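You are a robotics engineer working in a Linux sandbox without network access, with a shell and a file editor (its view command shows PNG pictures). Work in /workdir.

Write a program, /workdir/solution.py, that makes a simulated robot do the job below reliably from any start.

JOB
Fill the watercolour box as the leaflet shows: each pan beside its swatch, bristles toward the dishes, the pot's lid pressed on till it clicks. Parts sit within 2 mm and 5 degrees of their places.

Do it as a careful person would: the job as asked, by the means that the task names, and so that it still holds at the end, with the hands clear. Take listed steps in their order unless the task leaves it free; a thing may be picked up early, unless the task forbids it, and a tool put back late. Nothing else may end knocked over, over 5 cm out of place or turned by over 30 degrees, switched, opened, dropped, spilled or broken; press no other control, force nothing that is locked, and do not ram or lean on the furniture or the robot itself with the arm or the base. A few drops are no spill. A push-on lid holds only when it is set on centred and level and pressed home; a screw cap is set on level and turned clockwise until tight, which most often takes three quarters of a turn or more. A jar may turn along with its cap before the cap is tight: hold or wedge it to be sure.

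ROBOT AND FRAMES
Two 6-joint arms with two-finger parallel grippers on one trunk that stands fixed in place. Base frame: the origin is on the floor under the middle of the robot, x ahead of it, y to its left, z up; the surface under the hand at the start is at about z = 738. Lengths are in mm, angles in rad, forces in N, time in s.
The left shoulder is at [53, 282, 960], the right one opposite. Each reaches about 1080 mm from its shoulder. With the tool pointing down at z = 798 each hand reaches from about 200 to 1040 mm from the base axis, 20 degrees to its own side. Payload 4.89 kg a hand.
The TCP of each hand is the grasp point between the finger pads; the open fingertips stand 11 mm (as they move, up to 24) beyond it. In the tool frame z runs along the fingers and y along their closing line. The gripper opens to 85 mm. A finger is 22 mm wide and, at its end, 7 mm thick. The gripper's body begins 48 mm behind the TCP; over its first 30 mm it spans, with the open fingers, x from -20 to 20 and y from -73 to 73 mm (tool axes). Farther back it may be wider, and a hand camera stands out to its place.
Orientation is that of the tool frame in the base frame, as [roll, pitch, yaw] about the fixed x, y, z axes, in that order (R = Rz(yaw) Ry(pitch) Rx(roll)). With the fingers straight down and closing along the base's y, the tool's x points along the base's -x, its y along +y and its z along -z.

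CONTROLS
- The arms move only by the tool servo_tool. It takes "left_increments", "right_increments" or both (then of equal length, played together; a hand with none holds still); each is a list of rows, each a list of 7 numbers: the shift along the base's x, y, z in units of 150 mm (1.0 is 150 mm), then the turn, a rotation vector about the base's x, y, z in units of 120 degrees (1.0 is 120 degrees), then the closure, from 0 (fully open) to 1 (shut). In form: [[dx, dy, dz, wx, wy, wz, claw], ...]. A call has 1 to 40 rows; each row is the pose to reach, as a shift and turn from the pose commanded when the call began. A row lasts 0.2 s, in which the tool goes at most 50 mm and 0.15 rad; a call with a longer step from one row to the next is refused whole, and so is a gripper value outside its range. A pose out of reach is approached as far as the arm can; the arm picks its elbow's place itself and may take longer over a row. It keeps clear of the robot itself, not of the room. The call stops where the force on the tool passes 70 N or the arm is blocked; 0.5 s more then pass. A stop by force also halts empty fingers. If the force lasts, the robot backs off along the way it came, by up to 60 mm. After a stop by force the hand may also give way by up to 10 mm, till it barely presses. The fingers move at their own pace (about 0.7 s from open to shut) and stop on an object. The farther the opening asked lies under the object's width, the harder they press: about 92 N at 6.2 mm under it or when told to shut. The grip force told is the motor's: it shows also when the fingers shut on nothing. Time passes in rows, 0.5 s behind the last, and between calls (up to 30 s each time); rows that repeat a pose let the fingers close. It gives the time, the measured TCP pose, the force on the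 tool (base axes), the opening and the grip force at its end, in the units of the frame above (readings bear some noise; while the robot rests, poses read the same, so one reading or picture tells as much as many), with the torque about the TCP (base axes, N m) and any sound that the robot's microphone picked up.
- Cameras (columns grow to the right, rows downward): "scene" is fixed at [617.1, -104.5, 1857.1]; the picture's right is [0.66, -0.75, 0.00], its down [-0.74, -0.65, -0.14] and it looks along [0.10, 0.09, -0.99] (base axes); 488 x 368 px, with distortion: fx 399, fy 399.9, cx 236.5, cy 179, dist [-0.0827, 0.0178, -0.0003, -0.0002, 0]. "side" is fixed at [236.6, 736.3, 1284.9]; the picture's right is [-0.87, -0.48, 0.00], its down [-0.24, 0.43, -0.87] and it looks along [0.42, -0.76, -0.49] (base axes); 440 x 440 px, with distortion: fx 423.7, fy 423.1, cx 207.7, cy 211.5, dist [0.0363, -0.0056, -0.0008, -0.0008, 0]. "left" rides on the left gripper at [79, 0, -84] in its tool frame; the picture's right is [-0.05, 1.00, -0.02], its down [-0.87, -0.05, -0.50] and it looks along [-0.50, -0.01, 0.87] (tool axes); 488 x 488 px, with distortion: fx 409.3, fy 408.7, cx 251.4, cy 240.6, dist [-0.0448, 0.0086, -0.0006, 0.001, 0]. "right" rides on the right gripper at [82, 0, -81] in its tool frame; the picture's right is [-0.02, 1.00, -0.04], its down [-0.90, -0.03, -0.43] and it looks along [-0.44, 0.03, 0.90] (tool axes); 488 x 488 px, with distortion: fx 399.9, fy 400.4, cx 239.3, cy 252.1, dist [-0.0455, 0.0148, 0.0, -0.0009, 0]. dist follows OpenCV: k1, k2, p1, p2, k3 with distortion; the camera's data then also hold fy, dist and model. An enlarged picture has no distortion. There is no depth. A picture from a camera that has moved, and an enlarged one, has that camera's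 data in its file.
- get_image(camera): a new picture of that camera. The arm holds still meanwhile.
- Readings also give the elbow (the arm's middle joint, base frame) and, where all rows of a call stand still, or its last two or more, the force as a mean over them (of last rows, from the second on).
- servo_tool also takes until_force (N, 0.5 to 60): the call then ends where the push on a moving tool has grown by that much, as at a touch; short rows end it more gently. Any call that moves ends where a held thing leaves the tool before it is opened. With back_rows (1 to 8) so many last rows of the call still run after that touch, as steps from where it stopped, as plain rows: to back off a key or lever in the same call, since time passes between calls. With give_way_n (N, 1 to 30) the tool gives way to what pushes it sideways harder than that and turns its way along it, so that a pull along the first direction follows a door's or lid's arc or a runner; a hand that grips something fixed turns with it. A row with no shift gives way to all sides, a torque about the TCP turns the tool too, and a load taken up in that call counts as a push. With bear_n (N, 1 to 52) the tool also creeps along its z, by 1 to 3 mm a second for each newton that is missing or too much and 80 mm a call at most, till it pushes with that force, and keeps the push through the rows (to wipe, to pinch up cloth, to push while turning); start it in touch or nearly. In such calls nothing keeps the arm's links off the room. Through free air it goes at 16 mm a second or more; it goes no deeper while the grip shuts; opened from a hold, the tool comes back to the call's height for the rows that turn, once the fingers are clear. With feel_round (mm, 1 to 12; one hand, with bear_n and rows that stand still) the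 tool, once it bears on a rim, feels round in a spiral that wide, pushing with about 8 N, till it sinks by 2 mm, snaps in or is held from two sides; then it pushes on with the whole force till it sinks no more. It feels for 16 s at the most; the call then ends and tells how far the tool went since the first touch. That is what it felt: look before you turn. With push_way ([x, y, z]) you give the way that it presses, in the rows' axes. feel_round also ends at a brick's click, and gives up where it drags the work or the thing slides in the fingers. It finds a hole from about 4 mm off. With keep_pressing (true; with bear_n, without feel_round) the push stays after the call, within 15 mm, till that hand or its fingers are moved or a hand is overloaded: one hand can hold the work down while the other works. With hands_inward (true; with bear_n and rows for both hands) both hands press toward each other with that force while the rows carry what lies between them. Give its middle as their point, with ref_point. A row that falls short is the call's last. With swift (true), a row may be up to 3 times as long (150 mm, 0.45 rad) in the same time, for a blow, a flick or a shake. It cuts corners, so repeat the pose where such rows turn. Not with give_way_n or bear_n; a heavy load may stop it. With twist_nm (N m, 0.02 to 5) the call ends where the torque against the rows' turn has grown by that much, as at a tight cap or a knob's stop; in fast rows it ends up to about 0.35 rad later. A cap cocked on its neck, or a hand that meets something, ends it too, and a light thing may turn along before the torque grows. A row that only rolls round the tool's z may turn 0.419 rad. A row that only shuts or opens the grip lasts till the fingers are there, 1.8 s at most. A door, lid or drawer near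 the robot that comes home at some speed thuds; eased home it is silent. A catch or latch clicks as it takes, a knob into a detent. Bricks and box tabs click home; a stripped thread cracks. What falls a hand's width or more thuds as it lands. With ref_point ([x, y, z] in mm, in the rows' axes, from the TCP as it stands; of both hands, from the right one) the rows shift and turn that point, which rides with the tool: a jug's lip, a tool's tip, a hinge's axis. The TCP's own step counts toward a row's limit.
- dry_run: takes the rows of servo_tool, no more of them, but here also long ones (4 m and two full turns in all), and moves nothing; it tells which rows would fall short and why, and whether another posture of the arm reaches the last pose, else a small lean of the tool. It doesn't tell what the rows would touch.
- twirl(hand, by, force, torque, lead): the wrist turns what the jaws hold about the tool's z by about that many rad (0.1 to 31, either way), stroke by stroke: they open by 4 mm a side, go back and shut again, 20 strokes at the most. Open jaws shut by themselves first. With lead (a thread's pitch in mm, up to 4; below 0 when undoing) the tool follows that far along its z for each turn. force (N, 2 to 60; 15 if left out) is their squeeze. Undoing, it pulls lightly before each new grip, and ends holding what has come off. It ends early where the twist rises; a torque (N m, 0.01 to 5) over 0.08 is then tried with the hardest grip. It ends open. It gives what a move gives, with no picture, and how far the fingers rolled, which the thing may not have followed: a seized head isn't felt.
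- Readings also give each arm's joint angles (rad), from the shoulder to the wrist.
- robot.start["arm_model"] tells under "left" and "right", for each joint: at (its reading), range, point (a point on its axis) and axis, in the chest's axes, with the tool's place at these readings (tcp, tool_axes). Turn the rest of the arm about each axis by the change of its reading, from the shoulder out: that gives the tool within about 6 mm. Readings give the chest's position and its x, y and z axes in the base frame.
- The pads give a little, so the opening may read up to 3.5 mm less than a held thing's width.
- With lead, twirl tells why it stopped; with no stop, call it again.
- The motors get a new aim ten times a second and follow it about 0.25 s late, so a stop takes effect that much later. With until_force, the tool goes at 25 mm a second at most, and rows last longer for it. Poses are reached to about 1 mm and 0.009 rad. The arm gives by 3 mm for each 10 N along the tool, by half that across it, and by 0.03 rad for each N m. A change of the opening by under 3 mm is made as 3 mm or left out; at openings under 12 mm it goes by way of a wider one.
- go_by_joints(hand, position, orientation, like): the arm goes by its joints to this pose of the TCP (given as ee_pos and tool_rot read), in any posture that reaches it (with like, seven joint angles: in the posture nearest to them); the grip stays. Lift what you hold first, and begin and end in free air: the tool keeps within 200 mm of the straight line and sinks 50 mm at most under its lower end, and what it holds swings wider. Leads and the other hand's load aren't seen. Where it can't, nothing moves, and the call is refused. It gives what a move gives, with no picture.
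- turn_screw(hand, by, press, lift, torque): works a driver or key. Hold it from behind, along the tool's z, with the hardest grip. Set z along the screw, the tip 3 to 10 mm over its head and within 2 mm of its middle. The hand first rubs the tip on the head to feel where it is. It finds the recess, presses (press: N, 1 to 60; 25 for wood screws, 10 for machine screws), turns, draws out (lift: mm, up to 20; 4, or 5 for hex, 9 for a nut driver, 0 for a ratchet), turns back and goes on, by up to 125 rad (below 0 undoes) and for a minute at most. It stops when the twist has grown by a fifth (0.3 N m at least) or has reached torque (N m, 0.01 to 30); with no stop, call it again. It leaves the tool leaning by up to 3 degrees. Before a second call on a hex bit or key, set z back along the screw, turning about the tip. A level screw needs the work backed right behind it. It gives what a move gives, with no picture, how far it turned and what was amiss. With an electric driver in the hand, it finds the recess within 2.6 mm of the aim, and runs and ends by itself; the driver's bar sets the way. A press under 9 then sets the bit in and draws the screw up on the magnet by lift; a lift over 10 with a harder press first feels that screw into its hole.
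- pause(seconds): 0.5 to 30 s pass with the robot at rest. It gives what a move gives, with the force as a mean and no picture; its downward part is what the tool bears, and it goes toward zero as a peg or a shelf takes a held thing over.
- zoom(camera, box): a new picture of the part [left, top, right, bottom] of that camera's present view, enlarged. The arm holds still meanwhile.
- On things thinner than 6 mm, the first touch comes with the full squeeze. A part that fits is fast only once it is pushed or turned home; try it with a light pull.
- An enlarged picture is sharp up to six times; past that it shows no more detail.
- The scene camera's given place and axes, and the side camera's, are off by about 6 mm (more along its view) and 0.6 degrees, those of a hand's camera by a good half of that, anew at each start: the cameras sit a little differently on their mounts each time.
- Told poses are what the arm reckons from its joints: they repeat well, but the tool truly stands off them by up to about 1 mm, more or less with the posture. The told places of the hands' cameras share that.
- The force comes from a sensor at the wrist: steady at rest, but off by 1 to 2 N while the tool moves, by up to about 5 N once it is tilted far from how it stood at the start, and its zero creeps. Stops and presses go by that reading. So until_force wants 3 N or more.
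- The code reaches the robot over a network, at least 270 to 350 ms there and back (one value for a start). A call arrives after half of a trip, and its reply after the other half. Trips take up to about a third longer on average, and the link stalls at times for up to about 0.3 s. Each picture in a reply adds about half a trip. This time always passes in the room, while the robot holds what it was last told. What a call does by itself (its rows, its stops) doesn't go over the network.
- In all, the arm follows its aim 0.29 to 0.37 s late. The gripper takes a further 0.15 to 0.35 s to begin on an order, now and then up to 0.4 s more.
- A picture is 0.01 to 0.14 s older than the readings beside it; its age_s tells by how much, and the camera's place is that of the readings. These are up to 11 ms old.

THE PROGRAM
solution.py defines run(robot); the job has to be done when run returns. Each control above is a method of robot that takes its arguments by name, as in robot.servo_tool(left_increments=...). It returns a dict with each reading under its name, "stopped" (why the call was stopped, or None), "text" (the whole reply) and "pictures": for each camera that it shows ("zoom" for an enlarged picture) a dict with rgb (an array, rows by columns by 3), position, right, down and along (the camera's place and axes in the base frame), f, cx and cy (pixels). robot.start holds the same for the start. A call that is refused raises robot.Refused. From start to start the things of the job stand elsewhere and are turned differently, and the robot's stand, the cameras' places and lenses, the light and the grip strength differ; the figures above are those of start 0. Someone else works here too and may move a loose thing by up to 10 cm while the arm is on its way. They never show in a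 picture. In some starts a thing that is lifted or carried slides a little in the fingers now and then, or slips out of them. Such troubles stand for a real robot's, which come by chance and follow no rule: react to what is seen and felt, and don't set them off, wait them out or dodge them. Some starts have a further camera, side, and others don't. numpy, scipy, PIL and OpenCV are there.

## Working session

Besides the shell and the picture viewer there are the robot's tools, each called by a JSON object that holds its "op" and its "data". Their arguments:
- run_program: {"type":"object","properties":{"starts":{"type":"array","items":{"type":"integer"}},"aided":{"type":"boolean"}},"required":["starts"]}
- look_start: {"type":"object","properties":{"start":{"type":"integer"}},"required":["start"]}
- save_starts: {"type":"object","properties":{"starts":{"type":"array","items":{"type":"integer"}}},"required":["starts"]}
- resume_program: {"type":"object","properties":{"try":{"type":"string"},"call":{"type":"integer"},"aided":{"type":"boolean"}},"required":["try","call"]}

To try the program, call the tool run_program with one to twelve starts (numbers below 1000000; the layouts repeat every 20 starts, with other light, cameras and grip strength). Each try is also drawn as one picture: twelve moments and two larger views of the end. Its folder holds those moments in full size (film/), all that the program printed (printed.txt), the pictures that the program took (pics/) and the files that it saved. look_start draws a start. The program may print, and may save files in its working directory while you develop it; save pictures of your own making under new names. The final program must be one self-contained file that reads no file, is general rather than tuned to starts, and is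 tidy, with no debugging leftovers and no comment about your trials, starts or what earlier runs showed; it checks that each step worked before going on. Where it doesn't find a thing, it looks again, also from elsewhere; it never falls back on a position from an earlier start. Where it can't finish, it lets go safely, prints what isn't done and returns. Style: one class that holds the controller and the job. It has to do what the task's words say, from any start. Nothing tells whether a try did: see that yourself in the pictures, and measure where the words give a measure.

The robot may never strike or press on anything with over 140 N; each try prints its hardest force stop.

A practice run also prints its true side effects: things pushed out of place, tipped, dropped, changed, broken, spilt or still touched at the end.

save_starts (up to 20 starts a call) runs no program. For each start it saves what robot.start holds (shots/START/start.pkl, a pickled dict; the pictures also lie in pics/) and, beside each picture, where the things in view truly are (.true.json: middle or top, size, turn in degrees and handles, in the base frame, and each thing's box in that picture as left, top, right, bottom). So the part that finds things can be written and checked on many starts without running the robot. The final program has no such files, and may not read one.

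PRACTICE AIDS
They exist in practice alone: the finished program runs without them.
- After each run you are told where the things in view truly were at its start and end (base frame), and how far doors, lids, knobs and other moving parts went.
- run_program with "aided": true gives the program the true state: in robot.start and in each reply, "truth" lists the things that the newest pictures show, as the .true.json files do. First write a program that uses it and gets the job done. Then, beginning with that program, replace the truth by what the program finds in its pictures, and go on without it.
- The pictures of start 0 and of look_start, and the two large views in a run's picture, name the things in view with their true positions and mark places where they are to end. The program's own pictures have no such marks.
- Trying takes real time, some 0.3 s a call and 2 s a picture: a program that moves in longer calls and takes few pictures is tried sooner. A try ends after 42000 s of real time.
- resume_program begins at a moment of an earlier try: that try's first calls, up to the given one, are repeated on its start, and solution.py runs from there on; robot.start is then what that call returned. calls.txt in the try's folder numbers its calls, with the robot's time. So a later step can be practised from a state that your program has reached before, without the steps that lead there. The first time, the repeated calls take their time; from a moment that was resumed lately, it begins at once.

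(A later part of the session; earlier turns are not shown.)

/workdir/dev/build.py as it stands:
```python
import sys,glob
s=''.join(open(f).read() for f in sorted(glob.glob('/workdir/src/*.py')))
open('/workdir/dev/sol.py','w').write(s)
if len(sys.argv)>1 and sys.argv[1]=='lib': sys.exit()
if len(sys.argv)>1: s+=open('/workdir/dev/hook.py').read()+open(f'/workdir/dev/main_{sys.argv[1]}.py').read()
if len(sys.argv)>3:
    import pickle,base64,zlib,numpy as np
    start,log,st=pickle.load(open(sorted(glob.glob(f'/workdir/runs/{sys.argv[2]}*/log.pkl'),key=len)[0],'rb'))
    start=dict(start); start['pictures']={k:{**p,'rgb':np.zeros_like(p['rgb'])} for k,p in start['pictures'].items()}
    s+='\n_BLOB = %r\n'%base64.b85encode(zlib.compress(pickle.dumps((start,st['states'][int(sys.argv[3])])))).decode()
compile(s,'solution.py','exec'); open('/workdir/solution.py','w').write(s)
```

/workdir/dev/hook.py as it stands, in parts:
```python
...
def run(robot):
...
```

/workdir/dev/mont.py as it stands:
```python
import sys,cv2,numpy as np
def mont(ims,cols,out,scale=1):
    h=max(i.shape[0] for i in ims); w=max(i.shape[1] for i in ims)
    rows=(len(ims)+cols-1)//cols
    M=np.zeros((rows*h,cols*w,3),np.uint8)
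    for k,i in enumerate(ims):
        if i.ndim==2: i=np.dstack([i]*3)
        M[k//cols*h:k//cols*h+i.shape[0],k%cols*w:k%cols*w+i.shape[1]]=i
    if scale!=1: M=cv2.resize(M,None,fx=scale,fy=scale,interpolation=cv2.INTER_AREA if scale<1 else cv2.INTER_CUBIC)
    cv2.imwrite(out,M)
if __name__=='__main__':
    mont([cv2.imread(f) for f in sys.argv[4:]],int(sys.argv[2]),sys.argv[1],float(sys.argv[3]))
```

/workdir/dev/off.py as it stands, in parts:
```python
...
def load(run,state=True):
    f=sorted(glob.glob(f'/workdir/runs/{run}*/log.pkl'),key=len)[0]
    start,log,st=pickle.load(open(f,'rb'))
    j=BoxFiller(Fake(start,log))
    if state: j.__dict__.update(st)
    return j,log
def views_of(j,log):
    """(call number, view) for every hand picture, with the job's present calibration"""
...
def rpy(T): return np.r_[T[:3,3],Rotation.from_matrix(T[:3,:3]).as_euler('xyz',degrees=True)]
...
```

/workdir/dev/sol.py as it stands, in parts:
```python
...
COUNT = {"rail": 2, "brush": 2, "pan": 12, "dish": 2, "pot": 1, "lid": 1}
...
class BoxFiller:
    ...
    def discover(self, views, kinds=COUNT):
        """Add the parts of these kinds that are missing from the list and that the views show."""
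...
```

```bash
cd /workdir && python - <<'EOF'
import json,glob
d=json.load(open('shots/16/pics/'+sorted(x.split('/')[-1] for x in glob.glob('shots/16/pics/*scene*.true.json'))[0])); print(type(d), str(d)[:400])
EOF
cat > dev/ev.py <<'EOF'
"""evaluate discover() on logged sweeps against the truth"""
import os; os.environ['OMP_NUM_THREADS']=os.environ['OPENBLAS_NUM_THREADS']='1'
import sys,re; sys.path.insert(0,'/workdir/dev')
from off import *
cv2.setNumThreads(1)
def truth(run):
    n=int(run.split('start')[1]); n=n if n<40 else n%20; out={}
    for f in glob.glob(f'/workdir/shots/{n}/pics/*.true.json'):
        d=json.load(open(f))
        for t in (d if isinstance(d,list) else [x for v in d.values() if isinstance(v,list) for x in v]):
            if isinstance(t,dict) and 'middle' in t: out[tuple(t['middle'])]=t['name']
    return [(name.split()[-1],name.split()[0],np.array(m)) for m,name in out.items()]
def sweep_of(run):
    j,log=load(run); st=j.states; c=min(st); j.__dict__.update(st[c]); j.parts=[]
    V=[v for v in views_of(j,log) if v.call<=c]
    k=max(i for i,v in enumerate(V) if abs(abs(rpy(v.tool)[5])-180)>40)
    return j,V[k+1:]
def one(run):
    j,V=sweep_of(run); T=truth(run); allc=[]; f=j.candidates
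    def g(*a): r=f(*a); allc.extend(r); return r
    j.candidates=g; t=time.time(); j.discover(V); t=time.time()-t
    pickle.dump((allc,j.parts),open(f'/tmp/cand_{run}.pkl','wb'))
    ok=lambda p:any(k==p.kind and norm(m-p.pose[:3,3])<5 for k,_,m in T)
    s=f'{run} {len(V)}v {t:.0f}s'
    for k,n,m in T:
        if not any(p.kind==k and norm(m-p.pose[:3,3])<5 for p in j.parts):
            s+=f'\n   MISSED {n} {k} {m} '+str([(round(c.support,2),round(c.evidence)) for c in allc if c.kind==k and norm(m-c.pose[:3,3])<5])
    for p in j.parts:
        if p.kind in('rail','pan','dish') and not ok(p): s+=f'\n   JUNK {p.kind} {rpy(p.pose).round()} {p.support:.2f} {p.evidence:.0f}'
    s+='  weakest '+' '.join('%s %.2f'%(k,min([p.support for p in j.parts if p.kind==k],default=0)) for k in COUNT)
    return s
if __name__=='__main__':
    from multiprocessing import Pool
    for s in Pool(2).imap(one,sys.argv[1:]): print(s,flush=True)
EOF
python dev/ev.py 012_start5 012_start10 $(ls runs | grep ^014)
```

```text
<class 'dict'> {'time_s': 0.0, 'things': [{'name': 'pan rail', 'centre': [970.0, 356.0, 757.0], 'size': [165.0, 38.0, 13.0], 'yaw': -110.0, 'tilt': 9, 'foot_top_z': [744.0, 771.0], 'box': [88, 148, 150, 166]}, {'name': 'pan rail', 'centre': [843.0, 324.0, 760.0], 'size': [165.0, 38.0, 13.0], 'yaw': 70.0, 'tilt': 0, 'foot_top_z': [754.0, 767.0], 'box': [107, 188, 171, 207]}, {'name': 'blue paint pan', 'centre': [
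012_start5 38v 54s
   JUNK rail [971. 284. 747.  -0.   0.  50.] 0.77 413
   JUNK rail [851. 251. 747.  -0.   0. 173.] 0.67 316
   JUNK pan [ 787. -253.  749.    0.   -0.  177.] 0.67 204
   JUNK pan [ 781. -447.  748.    0.    1.  170.] 0.62 172
   JUNK pan [ 724. -405.  748.   -0.   -0.  157.] 0.64 169
   JUNK pan [ 728. -293.  748.   -0.    0.  152.] 0.61 162
   JUNK pan [ 613. -175.  738.    0.    1.   78.] 0.59 158
   JUNK pan [659. 202. 748.   0.  -1. 161.] 0.59 155
   JUNK pan [ 724. -354.  747.    0.    1.   45.] 0.60 151
   JUNK pan [ 748. -252.  748.   -1.   -0.   91.] 0.59 150
   JUNK pan [ 622. -263.  748.   -1.    1.  168.] 0.61 150
   JUNK pan [ 791. -304.  748.    0.   -0.  133.] 0.57 147
   JUNK pan [ 796. -359.  749.    1.   -0.   72.] 0.56 134
   JUNK pan [ 579. -434.  739.   -0.   -1.   95.] 0.55 129
   JUNK dish [ 852. -321.  750.   -0.   -1.   -0.] 0.65 208
   JUNK dish [ 918. -255.  750.    0.   -1.   -0.] 0.58 170  weakest rail 0.67 brush 0.53 pan 0.55 dish 0.58 pot 0.66 lid 0.61
012_start10 38v 48s
   JUNK rail [946. 323. 745.   4.   3.  61.] 0.89 550
   JUNK rail [797. 389. 747.  -0.  -0.  29.] 0.86 528
   JUNK pan [ 654. -117.  748.    1.   -1.   36.] 0.65 188
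   JUNK pan [ 807. -320.  748.    1.   -0.   53.] 0.63 177
   JUNK pan [ 776. -194.  748.   -0.   -1.  113.] 0.63 166
   JUNK pan [ 633. -390.  744.  -10.  -17.   36.] 0.63 166
   JUNK pan [ 628. -249.  739.    1.   -2.   97.] 0.60 165
   JUNK pan [ 775. -397.  748.    1.   -0.   32.] 0.63 164
   JUNK pan [ 833. -276.  749.   -1.   -1.  152.] 0.60 156
   JUNK pan [ 838. -193.  748.   -0.   -1.   55.] 0.58 152
   JUNK pan [ 745. -269.  748.    1.   -1.   95.] 0.58 141
   JUNK pan [ 618. -332.  740.  -93.    0.   68.] 0.62 141
   JUNK pan [ 880. -381.  749.    1.    1.    9.] 0.58 140
   JUNK pan [ 747. -324.  748.    1.   -0.   86.] 0.56 127
   JUNK dish [ 923. -119.  751.   -0.   -1.    0.] 0.76 304
   JUNK dish [ 904. -316.  750.    0.   -2.   -0.] 0.72 254  weakest rail 0.86 brush 0.64 pan 0.56 dish 0.72 pot 0.78 lid 0.90
014_start1 38v 48s
   JUNK rail [951. 240. 752.  -0.  -0. 161.] 0.72 373
   JUNK rail [838. 187. 752.   1.   1. 166.] 0.63 273
   JUNK pan [ 801. -363.  753.   -0.   -2.  110.] 0.58 145
   JUNK pan [ 740. -454.  752.    0.   -0.  132.] 0.59 141
   JUNK pan [ 656. -227.  753.   -0.   -1.   51.] 0.52 109
   JUNK pan [ 800. -309.  754.    0.   -0.   44.] 0.51 106
   JUNK pan [ 680. -316.  753.    1.   -1.   28.] 0.52 105
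   JUNK pan [ 818. -469.  752.   -0.   -0.   74.] 0.53 104
   JUNK pan [ 740. -336.  754.    1.    1.   -1.] 0.53 103
   JUNK pan [ 717. -422.  753.    1.   -0.   43.] 0.50 101
   JUNK pan [ 654. -384.  754.    2.   -2.   73.] 0.51 89
   JUNK pan [ 851. -419.  754.    0.    1.    7.] 0.52 88
   JUNK pan [ 754. -269.  754.    2.   -0.   59.] 0.50 85
   JUNK dish [ 881. -317.  755.   -0.   -1.    0.] 0.52 109
   JUNK dish [ 915. -417.  754.    1.   -1.    0.] 0.48 90  weakest rail 0.63 brush 0.47 pan 0.50 dish 0.48 pot 0.58 lid 0.58
014_start11 38v 57s
   JUNK rail [798. 260. 752.   0.  -1.  96.] 0.67 325
   JUNK rail [707. 405. 751.   5.   4. 143.] 0.62 242
   JUNK pan [ 750. -308.  753.   -0.   -0.  168.] 0.69 218
   JUNK pan [ 594. -295.  753.   -0.   -1.  142.] 0.68 208
   JUNK pan [ 731. -348.  753.   -1.    0.   80.] 0.66 199
   JUNK pan [ 735. -182.  754.   -1.   -1.  115.] 0.67 197
   JUNK pan [ 638. -267.  753.    0.   -0.  150.] 0.65 197
   JUNK pan [ 758. -256.  754.   -2.   -0.   97.] 0.67 194
   JUNK pan [ 559. -105.  753.    2.    0.   94.] 0.64 193
   JUNK pan [ 666. -199.  753.    1.   -2.   40.] 0.65 192
   JUNK pan [ 586. -241.  753.   -1.    1.  126.] 0.66 189
   JUNK pan [ 648. -323.  753.   -0.   -0.   37.] 0.64 181
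   JUNK pan [ 687. -366.  753.   -0.   -0.   89.] 0.65 174
   JUNK pan [ 512. -373.  743.    1.    0.   26.] 0.61 167
   JUNK dish [ 799. -191.  755.   -0.   -0.   -0.] 0.66 213
   JUNK dish [ 812. -305.  755.   -0.    0.    0.] 0.65 204  weakest rail 0.62 brush 0.46 pan 0.61 dish 0.65 pot 0.00 lid 0.57
014_start14 38v 55s
   JUNK rail [800. 219. 753.   0.   1. 177.] 0.76 394
   JUNK rail [870. 195. 753.   0.   0.  -1.] 0.65 325
   JUNK pan [ 687. -375.  754.   -1.    0.  159.] 0.62 176
   JUNK pan [ 802. -360.  754.   -1.   -1.  106.] 0.63 169
   JUNK pan [ 651. -344.  750.   -8.  -20.   34.] 0.59 144
   JUNK pan [ 612. -426.  745.   -2.    1.  168.] 0.56 139
   JUNK pan [ 741. -253.  754.   -0.   -1.   56.] 0.55 119
   JUNK pan [ 851. -348.  755.   -0.   -1.   40.] 0.54 110
   JUNK pan [ 846. -224.  755.    1.   -1.   31.] 0.53 109
   JUNK pan [ 831. -280.  755.   -1.    1.  170.] 0.53 106
   JUNK pan [ 758. -304.  755.    1.   -1.   -1.] 0.51 88
   JUNK pan [ 631. -236.  743.   -0.   -0.   73.] 0.49 85
   JUNK pan [ 843. -452.  744.    1.   -2.  117.] 0.46 66
   JUNK pan [ 775. -459.  747.  -91.    0.  176.] 0.48 56
   JUNK dish [ 915. -245.  756.    0.   -1.   -0.] 0.73 263
   JUNK dish [ 922. -350.  756.   -0.   -1.    0.] 0.71 249  weakest rail 0.65 brush 0.45 pan 0.46 dish 0.71 pot 0.00 lid 0.87
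014_start15 38v 60s
   JUNK rail [822. 280. 744.   5.  -1. 103.] 0.80 481
   JUNK rail [697. 237. 746.   0.  -0.  17.] 0.66 300
   JUNK pan [ 746. -376.  747.   -1.    0.  136.] 0.66 205
   JUNK pan [ 682. -430.  747.   -0.    0.  142.] 0.68 196
   JUNK pan [ 697. -374.  747.    1.   -0.   83.] 0.65 187
   JUNK pan [ 735. -312.  747.   -0.    1.  169.] 0.63 175
   JUNK pan [ 728. -265.  747.   -0.   -1.   92.] 0.62 170
   JUNK pan [ 650. -256.  747.   -1.    0.  163.] 0.64 169
   JUNK pan [ 614. -452.  747.   -1.   -0.   88.] 0.61 169
   JUNK pan [ 537. -346.  737.   -0.   -0.   53.] 0.60 162
   JUNK pan [ 623. -391.  748.    1.   -0.    7.] 0.62 161
   JUNK pan [ 661. -337.  747.   -0.   -1.  113.] 0.63 159
   JUNK pan [ 748. -433.  747.   -1.    1.  120.] 0.58 148
   JUNK pan [ 529. -246.  737.   -0.    1.  111.] 0.57 142
   JUNK dish [ 811. -269.  749.    1.   -1.   -0.] 0.75 286
   JUNK dish [ 862. -418.  749.    0.   -1.   -0.] 0.75 266  weakest rail 0.66 brush 0.50 pan 0.57 dish 0.75 pot 0.84 lid 0.87
014_start16 38v 47s
   JUNK rail [970. 356. 756.   3.  -8. 159.] 0.84 462
   JUNK rail [843. 323. 760.  -0.   0. 160.] 0.80 418
   JUNK pan [ 751. -152.  761.    1.   -0.    9.] 0.73 235
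   JUNK pan [ 806. -134.  760.   -1.   -0.  168.] 0.68 218
   JUNK pan [ 738. -257.  760.    1.    0.   31.] 0.72 212
   JUNK pan [ 775. -306.  760.    1.    0.   10.] 0.69 212
   JUNK pan [ 792. -259.  761.    1.   -1.   69.] 0.67 209
   JUNK pan [ 762. -203.  761.   -1.   -1.  141.] 0.67 207
   JUNK pan [ 815. -203.  761.   -1.   -0.  119.] 0.66 199
   JUNK pan [ 611. -274.  751.   -2.   -1.  101.] 0.64 190
   JUNK pan [ 680. -237.  760.    1.    1.   -2.] 0.63 177
   JUNK pan [ 832. -302.  760.   -1.   -1.  117.] 0.64 157
   JUNK pan [ 582. -114.  751.    0.   -2.   68.] 0.59 155
   JUNK pan [718. 126. 780.  88.  -1.  88.] 0.47 50
   JUNK dish [ 880. -224.  762.   -0.   -1.    0.] 0.78 310
   JUNK dish [ 898. -157.  762.    0.   -1.   -0.] 0.76 298  weakest rail 0.80 brush 0.60 pan 0.47 dish 0.76 pot 0.70 lid 0.78
014_start2 38v 51s
   JUNK rail [760. 328. 752.   0.   1. 177.] 0.74 353
   JUNK rail [678. 327. 752.  -0.  -1.   2.] 0.71 329
   JUNK pan [ 672. -219.  754.   -1.    0.  148.] 0.70 213
   JUNK pan [ 455. -105.  749.    1.  -23.   13.] 0.70 212
   JUNK pan [ 480. -201.  754.    0.   -0.   74.] 0.70 209
   JUNK pan [ 577. -156.  754.    0.   -0.   83.] 0.70 209
   JUNK pan [ 483. -272.  754.    1.   -0.   69.] 0.67 205
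   JUNK pan [ 632. -170.  754.   -1.    1.  178.] 0.68 204
   JUNK pan [ 591. -291.  754.    1.   -0.   29.] 0.66 199
   JUNK pan [ 552. -260.  754.   -1.   -2.  176.] 0.73 195
   JUNK pan [ 659. -267.  754.    1.    0.   21.] 0.67 193
   JUNK pan [ 592. -215.  754.   -1.    0.   77.] 0.66 175
   JUNK pan [ 628. -337.  753.   -2.    0.   89.] 0.62 174
   JUNK pan [ 437. -320.  745.  -92.    0.   63.] 0.52 89
   JUNK dish [ 746. -229.  756.    0.   -1.   -0.] 0.72 265
   JUNK dish [ 750. -150.  756.    0.   -2.   -0.] 0.73 234  weakest rail 0.71 brush 0.49 pan 0.52 dish 0.72 pot 0.00 lid 0.82
014_start3 38v 51s
   JUNK rail [793. 374. 762.  -0.  -0.  14.] 0.77 406
   JUNK rail [691. 372. 762.  -0.  -0.  21.] 0.74 389
   JUNK pan [ 716. -376.  765.    0.   -0.   45.] 0.65 189
   JUNK pan [ 616. -394.  764.    1.   -1.   60.] 0.63 180
   JUNK pan [ 702. -313.  765.    1.    1.   34.] 0.58 147
   JUNK pan [ 748. -228.  765.   -1.   -1.   43.] 0.59 141
   JUNK pan [ 707. -262.  764.    0.    0.   22.] 0.56 134
   JUNK pan [ 753. -314.  764.   -0.    0.  161.] 0.54 121
   JUNK pan [ 673. -227.  764.   -1.   -0.  154.] 0.55 117
   JUNK pan [ 772. -267.  764.   -1.   -1.  103.] 0.53 112
   JUNK pan [ 545. -178.  756.   -0.    0.  174.] 0.52 110
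   JUNK pan [ 558. -247.  755.   -1.   -2.   73.] 0.51 101
   JUNK pan [ 734. -432.  756.  -87.   -1.  177.] 0.45 41
   JUNK pan [625. -72. 768.  87.  -0.  97.] 0.44 36
   JUNK dish [ 850. -201.  766.    0.   -1.   -0.] 0.69 237
   JUNK dish [ 855. -289.  766.    0.   -1.   -0.] 0.63 203  weakest rail 0.74 brush 0.47 pan 0.44 dish 0.63 pot 0.00 lid 0.77
014_start34 38v 45s
   JUNK rail [870. 221. 752.   0.   1. 179.] 0.82 468
   JUNK rail [799. 220. 752.  -0.   0. 177.] 0.77 455
   JUNK pan [ 687. -375.  753.   -0.    0.  159.] 0.82 294
   JUNK pan [ 757. -304.  753.    0.    1.   -2.] 0.81 289
   JUNK pan [ 650. -343.  749.  -10.  -18.   35.] 0.80 278
   JUNK pan [ 830. -280.  753.    0.   -1.  170.] 0.76 261
   JUNK pan [ 611. -426.  743.   -0.    1.  168.] 0.77 259
   JUNK pan [ 802. -359.  753.   -0.   -0.  105.] 0.80 255
   JUNK pan [ 740. -253.  753.    1.   -1.   56.] 0.74 251
   JUNK pan [ 845. -224.  753.    0.   -0.   31.] 0.77 240
   JUNK pan [ 850. -347.  753.    0.   -0.   40.] 0.75 223
   JUNK pan [ 630. -236.  744.   -0.   -0.   73.] 0.73 193
   JUNK pan [ 829. -455.  746.  -91.   -1.  113.] 0.62 146
   JUNK pan [ 770. -457.  746.  -90.    0.  170.] 0.53 78
   JUNK dish [ 914. -245.  755.    0.   -1.   -0.] 0.71 236
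   JUNK dish [ 921. -350.  755.   -0.   -2.    0.] 0.72 235  weakest rail 0.77 brush 0.54 pan 0.53 dish 0.71 pot 0.73 lid 0.87
014_start4 38v 42s
   JUNK rail [803. 438. 760.   5.   5.  48.] 0.81 446
   JUNK rail [670. 447. 761.  -0.  -0.  35.] 0.75 379
   JUNK pan [ 649. -145.  762.    0.    0.   63.] 0.74 261
   JUNK pan [ 691. -258.  762.   -0.    0.  147.] 0.74 256
   JUNK pan [ 698. -135.  762.    0.   -1.   13.] 0.73 249
   JUNK pan [ 685. -197.  762.   -0.   -0.  173.] 0.74 244
   JUNK pan [528. -43. 762.  -0.  -1. 172.] 0.72 240
   JUNK pan [632. -78. 762.   1.   0. 108.] 0.74 219
   JUNK pan [ 627. -264.  762.    0.   -0.  138.] 0.73 212
   JUNK pan [ 588. -131.  762.   -0.    0.  142.] 0.68 211
   JUNK pan [ 493. -250.  752.   -0.    1.  151.] 0.67 204
   JUNK pan [684. -51. 762.  -1.   1.  59.] 0.68 203
   JUNK pan [ 498. -137.  757.  -11.  -15.   39.] 0.71 198
   JUNK pan [ 610. -176.  762.    0.    0.   50.] 0.66 187
   JUNK dish [ 754. -117.  764.   -0.   -1.    0.] 0.79 315
   JUNK dish [ 766. -189.  764.    0.   -1.   -0.] 0.75 274  weakest rail 0.75 brush 0.59 pan 0.66 dish 0.75 pot 0.78 lid 0.79
014_start9 38v 44s
   JUNK rail [846. 195. 762.   6.   4.  47.] 0.88 542
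   JUNK rail [718. 185. 763.  -0.   0. 174.] 0.72 369
   JUNK pan [ 527. -400.  764.    0.    0.   39.] 0.78 271
   JUNK pan [ 680. -322.  764.    0.   -0.  109.] 0.74 259
   JUNK pan [ 609. -304.  764.    0.   -0.   85.] 0.75 247
   JUNK pan [ 654. -390.  764.   -0.    1.   71.] 0.73 243
   JUNK pan [ 683. -262.  764.   -0.   -0.   44.] 0.73 230
   JUNK pan [ 574. -441.  764.   -0.    0.  111.] 0.72 226
   JUNK pan [ 602. -365.  764.   -0.   -0.  104.] 0.71 224
   JUNK pan [ 465. -370.  755.   -1.    0.   71.] 0.68 213
   JUNK pan [ 668. -436.  764.    0.    0.  132.] 0.71 210
   JUNK pan [ 583. -243.  764.   -1.    0.  153.] 0.68 204
   JUNK pan [ 453. -206.  755.   -0.    1.   80.] 0.61 166
   JUNK pan [ 425. -337.  755.   -0.   -0.  109.] 0.62 166
   JUNK dish [ 732. -307.  766.    0.    0.   -0.] 0.77 299
   JUNK dish [ 743. -409.  766.   -0.    0.   -0.] 0.74 281  weakest rail 0.72 brush 0.56 pan 0.61 dish 0.74 pot 0.80 lid 0.78
```

```bash
cd /workdir && wc -l src/*.py dev/*.py && cat src/a_head.py
```

```text
   138 src/a_head.py
   246 src/b_arm.py
   343 src/c_see.py
   133 src/d_box.py
   179 src/e_parts.py
   120 src/f_plan.py
   120 src/g_hand.py
   151 src/h_job.py
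    46 dev/ba0.py
    30 dev/base.py
    11 dev/build.py
    16 dev/ed.py
    34 dev/ev.py
    13 dev/geo.py
    72 dev/hook.py
    34 dev/m1.py
    23 dev/m2.py
    33 dev/main_e1.py
    26 dev/main_e2.py
     8 dev/main_e3.py
     2 dev/main_full.py
     4 dev/main_m1.py
    18 dev/main_s1.py
     6 dev/main_survey.py
    12 dev/mont.py
    63 dev/off.py
  1430 dev/sol.py
  3311 total
"""Fill the watercolour box in the leaflet's order: rails, brushes, pans, dishes, pot, lid.

The hand cameras are calibrated on the box's swatches. Every part is then located by
fitting the edges of its model to pictures: before it is taken, in the hand, and in its seat.
Poses are 4 x 4 matrices, lengths are in mm and angles in rad.
"""
from functools import partial
from itertools import product
from types import SimpleNamespace

import cv2
import numpy as np
from numpy.linalg import inv, norm
from scipy import fft, ndimage
from scipy.optimize import least_squares, linear_sum_assignment
from scipy.spatial.transform import Rotation

DEG = np.pi / 180
SIDE = {"left": 1, "right": -1}
DOWN = np.diag([-1.0, 1.0, -1.0, 1.0])
WIDE = 85.0
PAD_HALF_WIDTH = 11.0
TABLE_GUESS = 738.0

# The kit at its design size; its true scale is measured on the box. The box's frame lies on
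# its top, midway between the swatches, with x toward the far row and y away from the wells.
HALF = {"rail": (20, 88, 7), "brush": (5, 82.3, 5), "pan": (15.5, 10, 8.5),
        "dish": (22, 22, 10), "pot": (20, 20, 21.5), "lid": (23.2, 23.2, 5.9)}
COUNT = {"rail": 2, "brush": 2, "pan": 12, "dish": 2, "pot": 1, "lid": 1}
ROUND = ("dish", "pot", "lid")
CELLS = (70, 42, 14, -14, -42, -70)
SWATCH_X, RAIL_X, BRUSH_X, WELL_X, WELL_Y = 76.43, 47, 12, 53, -142
BOX_SPAN = ((-85, -180, -18), (85, 100, 0))
REST_SPANS = (((-22.8, 52.8, 0), (22.8, 58.8, 16.3)), ((-22.8, -17.8, 0), (22.8, -11.8, 16.3)))
MAT_SPAN = ((-161, -441, -28), (161, 361, -18))
STAND_SPAN = ((-14, -62, -14), (14, 62, 4))
LABEL_HEIGHT = 0.2
HANDLE_LENGTH = 122.4
# How deep each part sinks into its seat, how high over its foot the fingertips may hold it,
# and how far from its middle.
SINK = {"rail": 5, "brush": 7.3, "pan": 7.5, "dish": 7, "pot": 7.3, "lid": 8}
GRIP_HEIGHTS = {"rail": (6.4,), "brush": (0, 2), "pan": (8.8,), "dish": (9,), "pot": (20,),
                "lid": (1.8,)}
GRIP_OFFSETS = {"rail": (0, 7, -7, 30, -30), "brush": (34, 0), "pan": (0, 2.5, -2.5)}
SQUEEZE = 5
CLOSE = (1, 1, 1, 0.015, 0.015, 0.02)


def shift(x, y, z):
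    pose = np.eye(4)
    pose[:3, 3] = x, y, z
    return pose


def turn(x, y, z):
    pose = np.eye(4)
    pose[:3, :3] = cv2.Rodrigues(np.array([x, y, z], float))[0]
    return pose


def rotvec(pose):
    return Rotation.from_matrix(pose[:3, :3]).as_rotvec()


def apply(pose, points):
    return np.asarray(points, float) @ pose[:3, :3].T + pose[:3, 3]


def placed(pose, point):
    """The pose's orientation at another point."""
    return shift(*(point - pose[:3, 3])) @ pose


def nudged(pose, step):
    """The pose shifted by step[:3] and turned about its own origin by step[3:]."""
    return placed(turn(*step[3:]) @ pose, pose[:3, 3] + step[:3])


def between(start, end):
    """The step that nudges one pose onto another."""
    return np.r_[end[:3, 3] - start[:3, 3], rotvec(end @ inv(start))]


def heading(pose):
    return np.arctan2(pose[1, 0] - pose[0, 1], pose[0, 0] + pose[1, 1])


def levelled(pose):
    return shift(*pose[:3, 3]) @ turn(0, 0, heading(pose))


def upward(pose):
    """The axis of the pose's own frame that points most nearly up."""
    axis = np.abs(pose[2, :3]).argmax()
    return np.eye(3)[axis] * np.sign(pose[2, axis])


def facing_up(axis):
    """An orientation that has this axis of its own frame pointing up."""
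    pose = np.eye(4)
    pose[:3, :3] = np.roll(axis, 1), np.cross(axis, np.roll(axis, 1)), axis
    return pose


def unit(vectors):
    return vectors / (norm(vectors, axis=-1, keepdims=True) + 1e-9)


def block(pose, low, high, scale=1.0):
    """A solid cuboid, as its middle's pose and its half sizes."""
    low, high = np.multiply(low, scale), np.multiply(high, scale)
    return pose @ shift(*(low + high) / 2), np.abs(high - low) / 2


class BoxFiller:
    """The controller and the job. A step that fails raises RuntimeError and is tried anew."""

    def __init__(self, robot):
        self.robot = robot
        self.reading = robot.start
        self.random = np.random.default_rng(0)
        self.opening = {hand: WIDE for hand in SIDE}
        self.arm_error = {hand: np.zeros(3) for hand in SIDE}
        self.mount_error = {hand: np.eye(4) for hand in SIDE}
        self.lens = {hand: self.make_view(robot.start["pictures"][hand], hand) for hand in SIDE}
        self.mount = {hand: self.lens[hand].mount for hand in SIDE}
        self.scale = 0.96
        self.box = None
        self.mat = None
        self.seats = {}
        self.parts = []
        self.stands = []
        self.decoys = []
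        self.mishaps = []
        self.hand = "left"
        self.held = None
        self.clicked = False
```

```bash
cd /workdir && cat src/b_arm.py
```

```text
    # ------------------------------------------------------------------ arms

    def tool(self, hand):
        pose = shift(*(self.reading[hand + "_ee_pos"] + self.arm_error[hand]))
        pose[:3, :3] = Rotation.from_euler("xyz", self.reading[hand + "_tool_rot"]).as_matrix()
        return pose

    def chain(self, hand, angles):
        """The tool's pose at these joint angles, with a point and the axis of each joint."""
        model = self.robot.start["arm_model"][hand]
        frame = shift(*self.robot.start["chest position"])
        frame[:3, :3] = np.transpose(self.robot.start["chest axes"])
        points, axes = [], []
        for point, axis, change in zip(np.array(model["point"]), np.array(model["axis"]),
                                       np.subtract(angles, model["at"])):
            points.append(apply(frame, point))
            axes.append(frame[:3, :3] @ axis)
            joint = turn(*axis * change)
            joint[:3, 3] = point - joint[:3, :3] @ point
            frame = frame @ joint
        tool = shift(*model["tcp"])
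        tool[:3, :3] = np.transpose(model["tool_axes"])
        return frame @ tool, np.array(points), np.array(axes)

    def posture(self, hand, pose, bend=0.22):
        """Joint angles for a pose, with the elbow bent and the wrist off the table, or None."""
        model = self.robot.start["arm_model"][hand]
        angles = np.array(model["at"])
        low, high = np.transpose(model["range"])
        for _ in range(25):
            tool, points, axes = self.chain(hand, angles)
            error = between(tool, pose) * [1, 1, 1, 300, 300, 300]
            if norm(error) < 0.3:
                easy = angles[3] > bend and np.sin(angles[5]) > 0.4 and abs(angles[6]) < 2.9
                return angles if easy and points[3:6, 2].min() > TABLE_GUESS + 125 else None
            rates = np.vstack([np.cross(axes, tool[:3, 3] - points).T, 300 * axes.T])
            step = np.linalg.solve(rates.T @ rates + 30 * np.eye(7), rates.T @ error)
            angles = angles + step * min(1, 0.6 / np.abs(step[:6]).max())
            angles[:6] = np.clip(angles[:6], low[:6], high[:6])
            angles[6] = (angles[6] + np.pi) % (2 * np.pi) - np.pi
        return None

    def outward(self, hand, point):
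        """The level way from the arm's base to a point."""
        return (point - np.array(self.robot.start["arm_model"][hand]["point"][1])) * [1, 1, 0]

    def play(self, hand, poses, **options):
        """Send the tool through the poses; returns why it was stopped, or None."""
        closure = float(np.clip(1 - self.opening[hand] / WIDE, 0, 1))
        units = np.repeat([150, 120 * DEG], 3)
        start = self.tool(hand)
        for first in range(0, len(poses), 40):
            batch = poses[first:first + 40]
            rows = [(between(start, pose) / units).tolist() + [closure] for pose in batch]
            self.reading = self.robot.servo_tool(**{hand + "_increments": rows}, **options)
            if self.load(hand) and not self.gripping(hand):
                raise RuntimeError(f"the {self.held.part.kind} slipped out of the fingers")
            if self.reading["stopped"]:
                return self.reading["stopped"]
            start = batch[-1]
        return None

    @staticmethod
    def line(start, end, pace):
        step = between(start, end)
        count = int(max(norm(step[:3]) / pace, norm(step[3:]) / 0.13)) + 1
        return [nudged(start, step * (i + 1) / count) for i in range(count)]

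    def move(self, hand, pose, pace=20, **options):
        return self.play(hand, self.line(self.tool(hand), pose, pace), **options)

    def settle(self, hand, pose, points):
        """Creep toward a pose until these points of the tool's frame stand at their places."""
        for tolerance in (0.65, 0.7, 0.8, 0.9, 1):
            tool = self.tool(hand)
            if norm((apply(tool, points) - apply(pose, points)) * [1, 1, 0.5], axis=1).max() < tolerance:
                return
            self.play(hand, [nudged(tool, 0.8 * between(tool, pose))])

    def jaws(self, hand, opening):
        """Drive the fingers to an opening; returns the opening they came to."""
        self.opening[hand] = opening
        self.play(hand, [self.tool(hand)] * 2)
        return self.reading[hand + "_width"]

    def gripping(self, hand):
        return self.reading[hand + "_finger_force"] > 5

    def listen(self):
        """Note whether the lid was heard to take during the last move."""
        heard = str(self.reading.get("heard"))
        self.clicked = self.clicked or "snap" in heard or "click" in heard

    def route(self, hand, goal, height):
        """Poses that lead up, across with the lowest point at this height, and down."""
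        start = self.tool(hand)
        angles = np.array(self.reading[hand + "_joint angles"])
        final = self.posture(hand, goal, 0.08)
        if final is None:
            raise RuntimeError("a pose is out of reach")
        solids = self.gripper(hand) + self.load(hand)

        def raised(pose):
            return shift(0, 0, max(0, height - self.lowest(solids, pose))) @ pose

        ends = raised(start)[:3, 3], raised(goal)[:3, 3]
        count = int(max(norm(ends[1] - ends[0]) / 42, np.abs(final - angles).max() / 0.115)) + 1
        stations = [start, raised(start), raised(start)]
        for share in np.arange(1, count) / count:
            pose = self.chain(hand, angles + share * (final - angles))[0]
            stations.append(raised(placed(pose, ends[0] + share * (ends[1] - ends[0]))))
        return stations + [raised(goal), raised(goal), goal]

    def travel(self, hand, goal):
        """Bring the tool to a pose over everything that stands on the table."""
        floor = TABLE_GUESS + 120 if self.box is None else self.box[2, 3] + 36
        solids, obstacles = self.gripper(hand) + self.load(hand), self.obstacles()
        for height in floor + np.array([0, 15, 35, 60, 100]):
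            stations = self.route(hand, goal, height)
            if all(self.gap(solids, obstacles, pose) > 8 for pose in stations[2:-2]):
                break
        poses = []
        for here, there in zip(stations, stations[1:]):
            if poses or norm(between(here, there)) > 0.01:
                poses += self.line(here, there, 45)
        stopped = self.play(hand, poses)
        if stopped:
            raise RuntimeError(stopped)
        if norm(between(self.tool(hand), goal)[:3]) > 4:
            self.move(hand, goal)
        if norm(between(self.tool(hand), goal)[:3]) > 4:
            raise RuntimeError("the arm fell short")

    def park(self, hand):
        rest = shift(400, 500 * SIDE[hand], TABLE_GUESS + 250) @ DOWN
        if norm(between(self.tool(hand), rest)[:3]) > 20:
            self.travel(hand, rest)

    def make_room(self, hand):
        self.park("left" if hand == "right" else "right")
        self.hand = hand

    # ------------------------------------------------------------------ solids

    @staticmethod
    def fingertip(opening):
        """How far the fingertips stand beyond the TCP."""
        return np.interp(opening, [0, 15, 30, 45, 60, 85], [24.3, 24.6, 23.9, 22.1, 19.2, 11.3])

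    def fingers(self, opening):
        """The fingers' pads, knuckles and links as solids in the tool's frame."""
        inner, tip = opening / 2, self.fingertip(opening)
        spans = (((-PAD_HALF_WIDTH, inner, tip - 38), (PAD_HALF_WIDTH, inner + 7.5, tip)),
                 ((-8, inner + 7, tip - 38), (8, inner + 17, tip - 16)),
                 ((-15, inner, tip - 52), (15, inner + 30, tip - 36)),
                 ((-20, inner / 2, -48), (20, min(73, inner + 52), tip - 50)))
        return [block(np.eye(4), np.multiply(low, (1, side, 1)), np.multiply(high, (1, side, 1)))
                for low, high in spans for side in (1, -1)]

    def gripper(self, hand, opening=None):
        """The whole hand with its camera, as solids in the tool's frame."""
        return self.fingers(self.opening[hand] if opening is None else opening) + [
            block(np.eye(4), (-24, -73, -78), (24, 73, -48)),
            block(np.eye(4), (-55, -50, -290), (50, 50, -78)),
            block(self.mount[hand], (-28, -26, -42), (28, 26, 8))]

    def load(self, hand, frame=np.eye(4)):
        """What a hand holds, as solids in the tool's frame or with the tool at a pose."""
        holding = self.held is not None and self.held.hand == hand
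        return self.body(self.held.part.kind, frame @ self.held.pose) if holding else []

    def half(self, kind):
        return np.multiply(HALF[kind], self.scale)

    def body(self, kind, pose):
        """A part as solids; four cuboids make an octagon round a round part."""
        if kind in ROUND:
            return [(pose @ turn(0, 0, k * np.pi / 4), self.half(kind) * [1, 0.414, 1])
                    for k in range(4)]
        return [(pose, self.half(kind))]

    def levels(self):
        """The heights of the table, the mat and the box's top."""
        return self.box[2, 3] + self.scale * np.array([MAT_SPAN[0][2], MAT_SPAN[1][2], 0])

    def leaflet(self):
        """The leaflet, which leans back behind the mat, as a solid with some margin."""
        low, high = np.multiply(MAT_SPAN, self.scale)
        foot = self.mat @ shift(high[0] + 18, (low[1] + high[1]) / 2, low[2])
        return block(foot @ turn(0, 29 * DEG, 0), (0, -216, 0), (30, 216, 315))

    def bodies(self, but=None):
        """The brush rests and the parts as solids, except one part and what is held."""
        solids = [block(self.box, *span, self.scale) for span in REST_SPANS]
        for part in self.parts:
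            if part is not but and not (self.held and self.held.part is part):
                solids += self.body(part.kind, part.pose)
        return solids

    def things(self, but=None):
        """Everything that stands on the mat and the table."""
        return [self.leaflet(), block(self.box, *BOX_SPAN, self.scale), *self.bodies(but)]

    def obstacles(self, but=None):
        """The table, the mat and everything on them, once the box has told where they are."""
        if self.mat is None:
            return []
        table = block(shift(0, 0, self.levels()[0]), (150, -900, -60), (1400, 900, 0))
        return [table, block(self.mat, *MAT_SPAN, self.scale), *self.things(but)]

    @staticmethod
    def lowest(solids, frame=np.eye(4)):
        return min((frame @ pose)[2, 3] - np.abs((frame @ pose)[2, :3]) @ half
                   for pose, half in solids)

    @staticmethod
    def gap(solids, others, frame=np.eye(4)):
        """The least clearance between two sets of solids by separating axes; < 0 in overlap."""
        if not others:
            return np.inf
        poses, halves = frame @ np.array([s[0] for s in solids]), np.array([s[1] for s in solids])
        poses2, halves2 = np.array([s[0] for s in others]), np.array([s[1] for s in others])
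        apart = poses2[None, :, :3, 3] - poses[:, None, :3, 3]
        rough = norm(apart, axis=2) - norm(halves, axis=1)[:, None] - norm(halves2, axis=1)
        i, j = np.nonzero(rough <= max(60, rough.min()))
        own, other = poses[i, :3, :3].transpose(0, 2, 1), poses2[j, :3, :3].transpose(0, 2, 1)
        crossed = np.cross(own[:, :, None], other[:, None]).reshape(-1, 9, 3)
        axes = np.concatenate([own, other, crossed], axis=1)
        usable, axes = norm(axes, axis=2) > 0.01, unit(axes)
        spans = np.concatenate([own * halves[i, :, None], other * halves2[j, :, None]], axis=1)
        gaps = (np.abs(axes @ apart[i, j, :, None])[..., 0]
                - np.abs(axes @ spans.transpose(0, 2, 1)).sum(2))
        return np.where(usable, gaps, -np.inf).max(1).min()

    @staticmethod
    def hidden(eye, points, solids):
        """Which points lie in or behind one of the solids, seen from the eye."""
        covered = np.zeros(len(points), bool)
        for pose, half in solids:
            origin = (eye - pose[:3, 3]) @ pose[:3, :3]
            rays = pose[:3, :3].T @ (points - eye).T + 1e-9
            one, two = (-half - origin)[:, None] / rays, (half - origin)[:, None] / rays
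            enter, leave = np.minimum(one, two).max(0), np.maximum(one, two).min(0)
            covered |= (enter < leave) & (enter < 1) & (leave > 0)
        return covered
```

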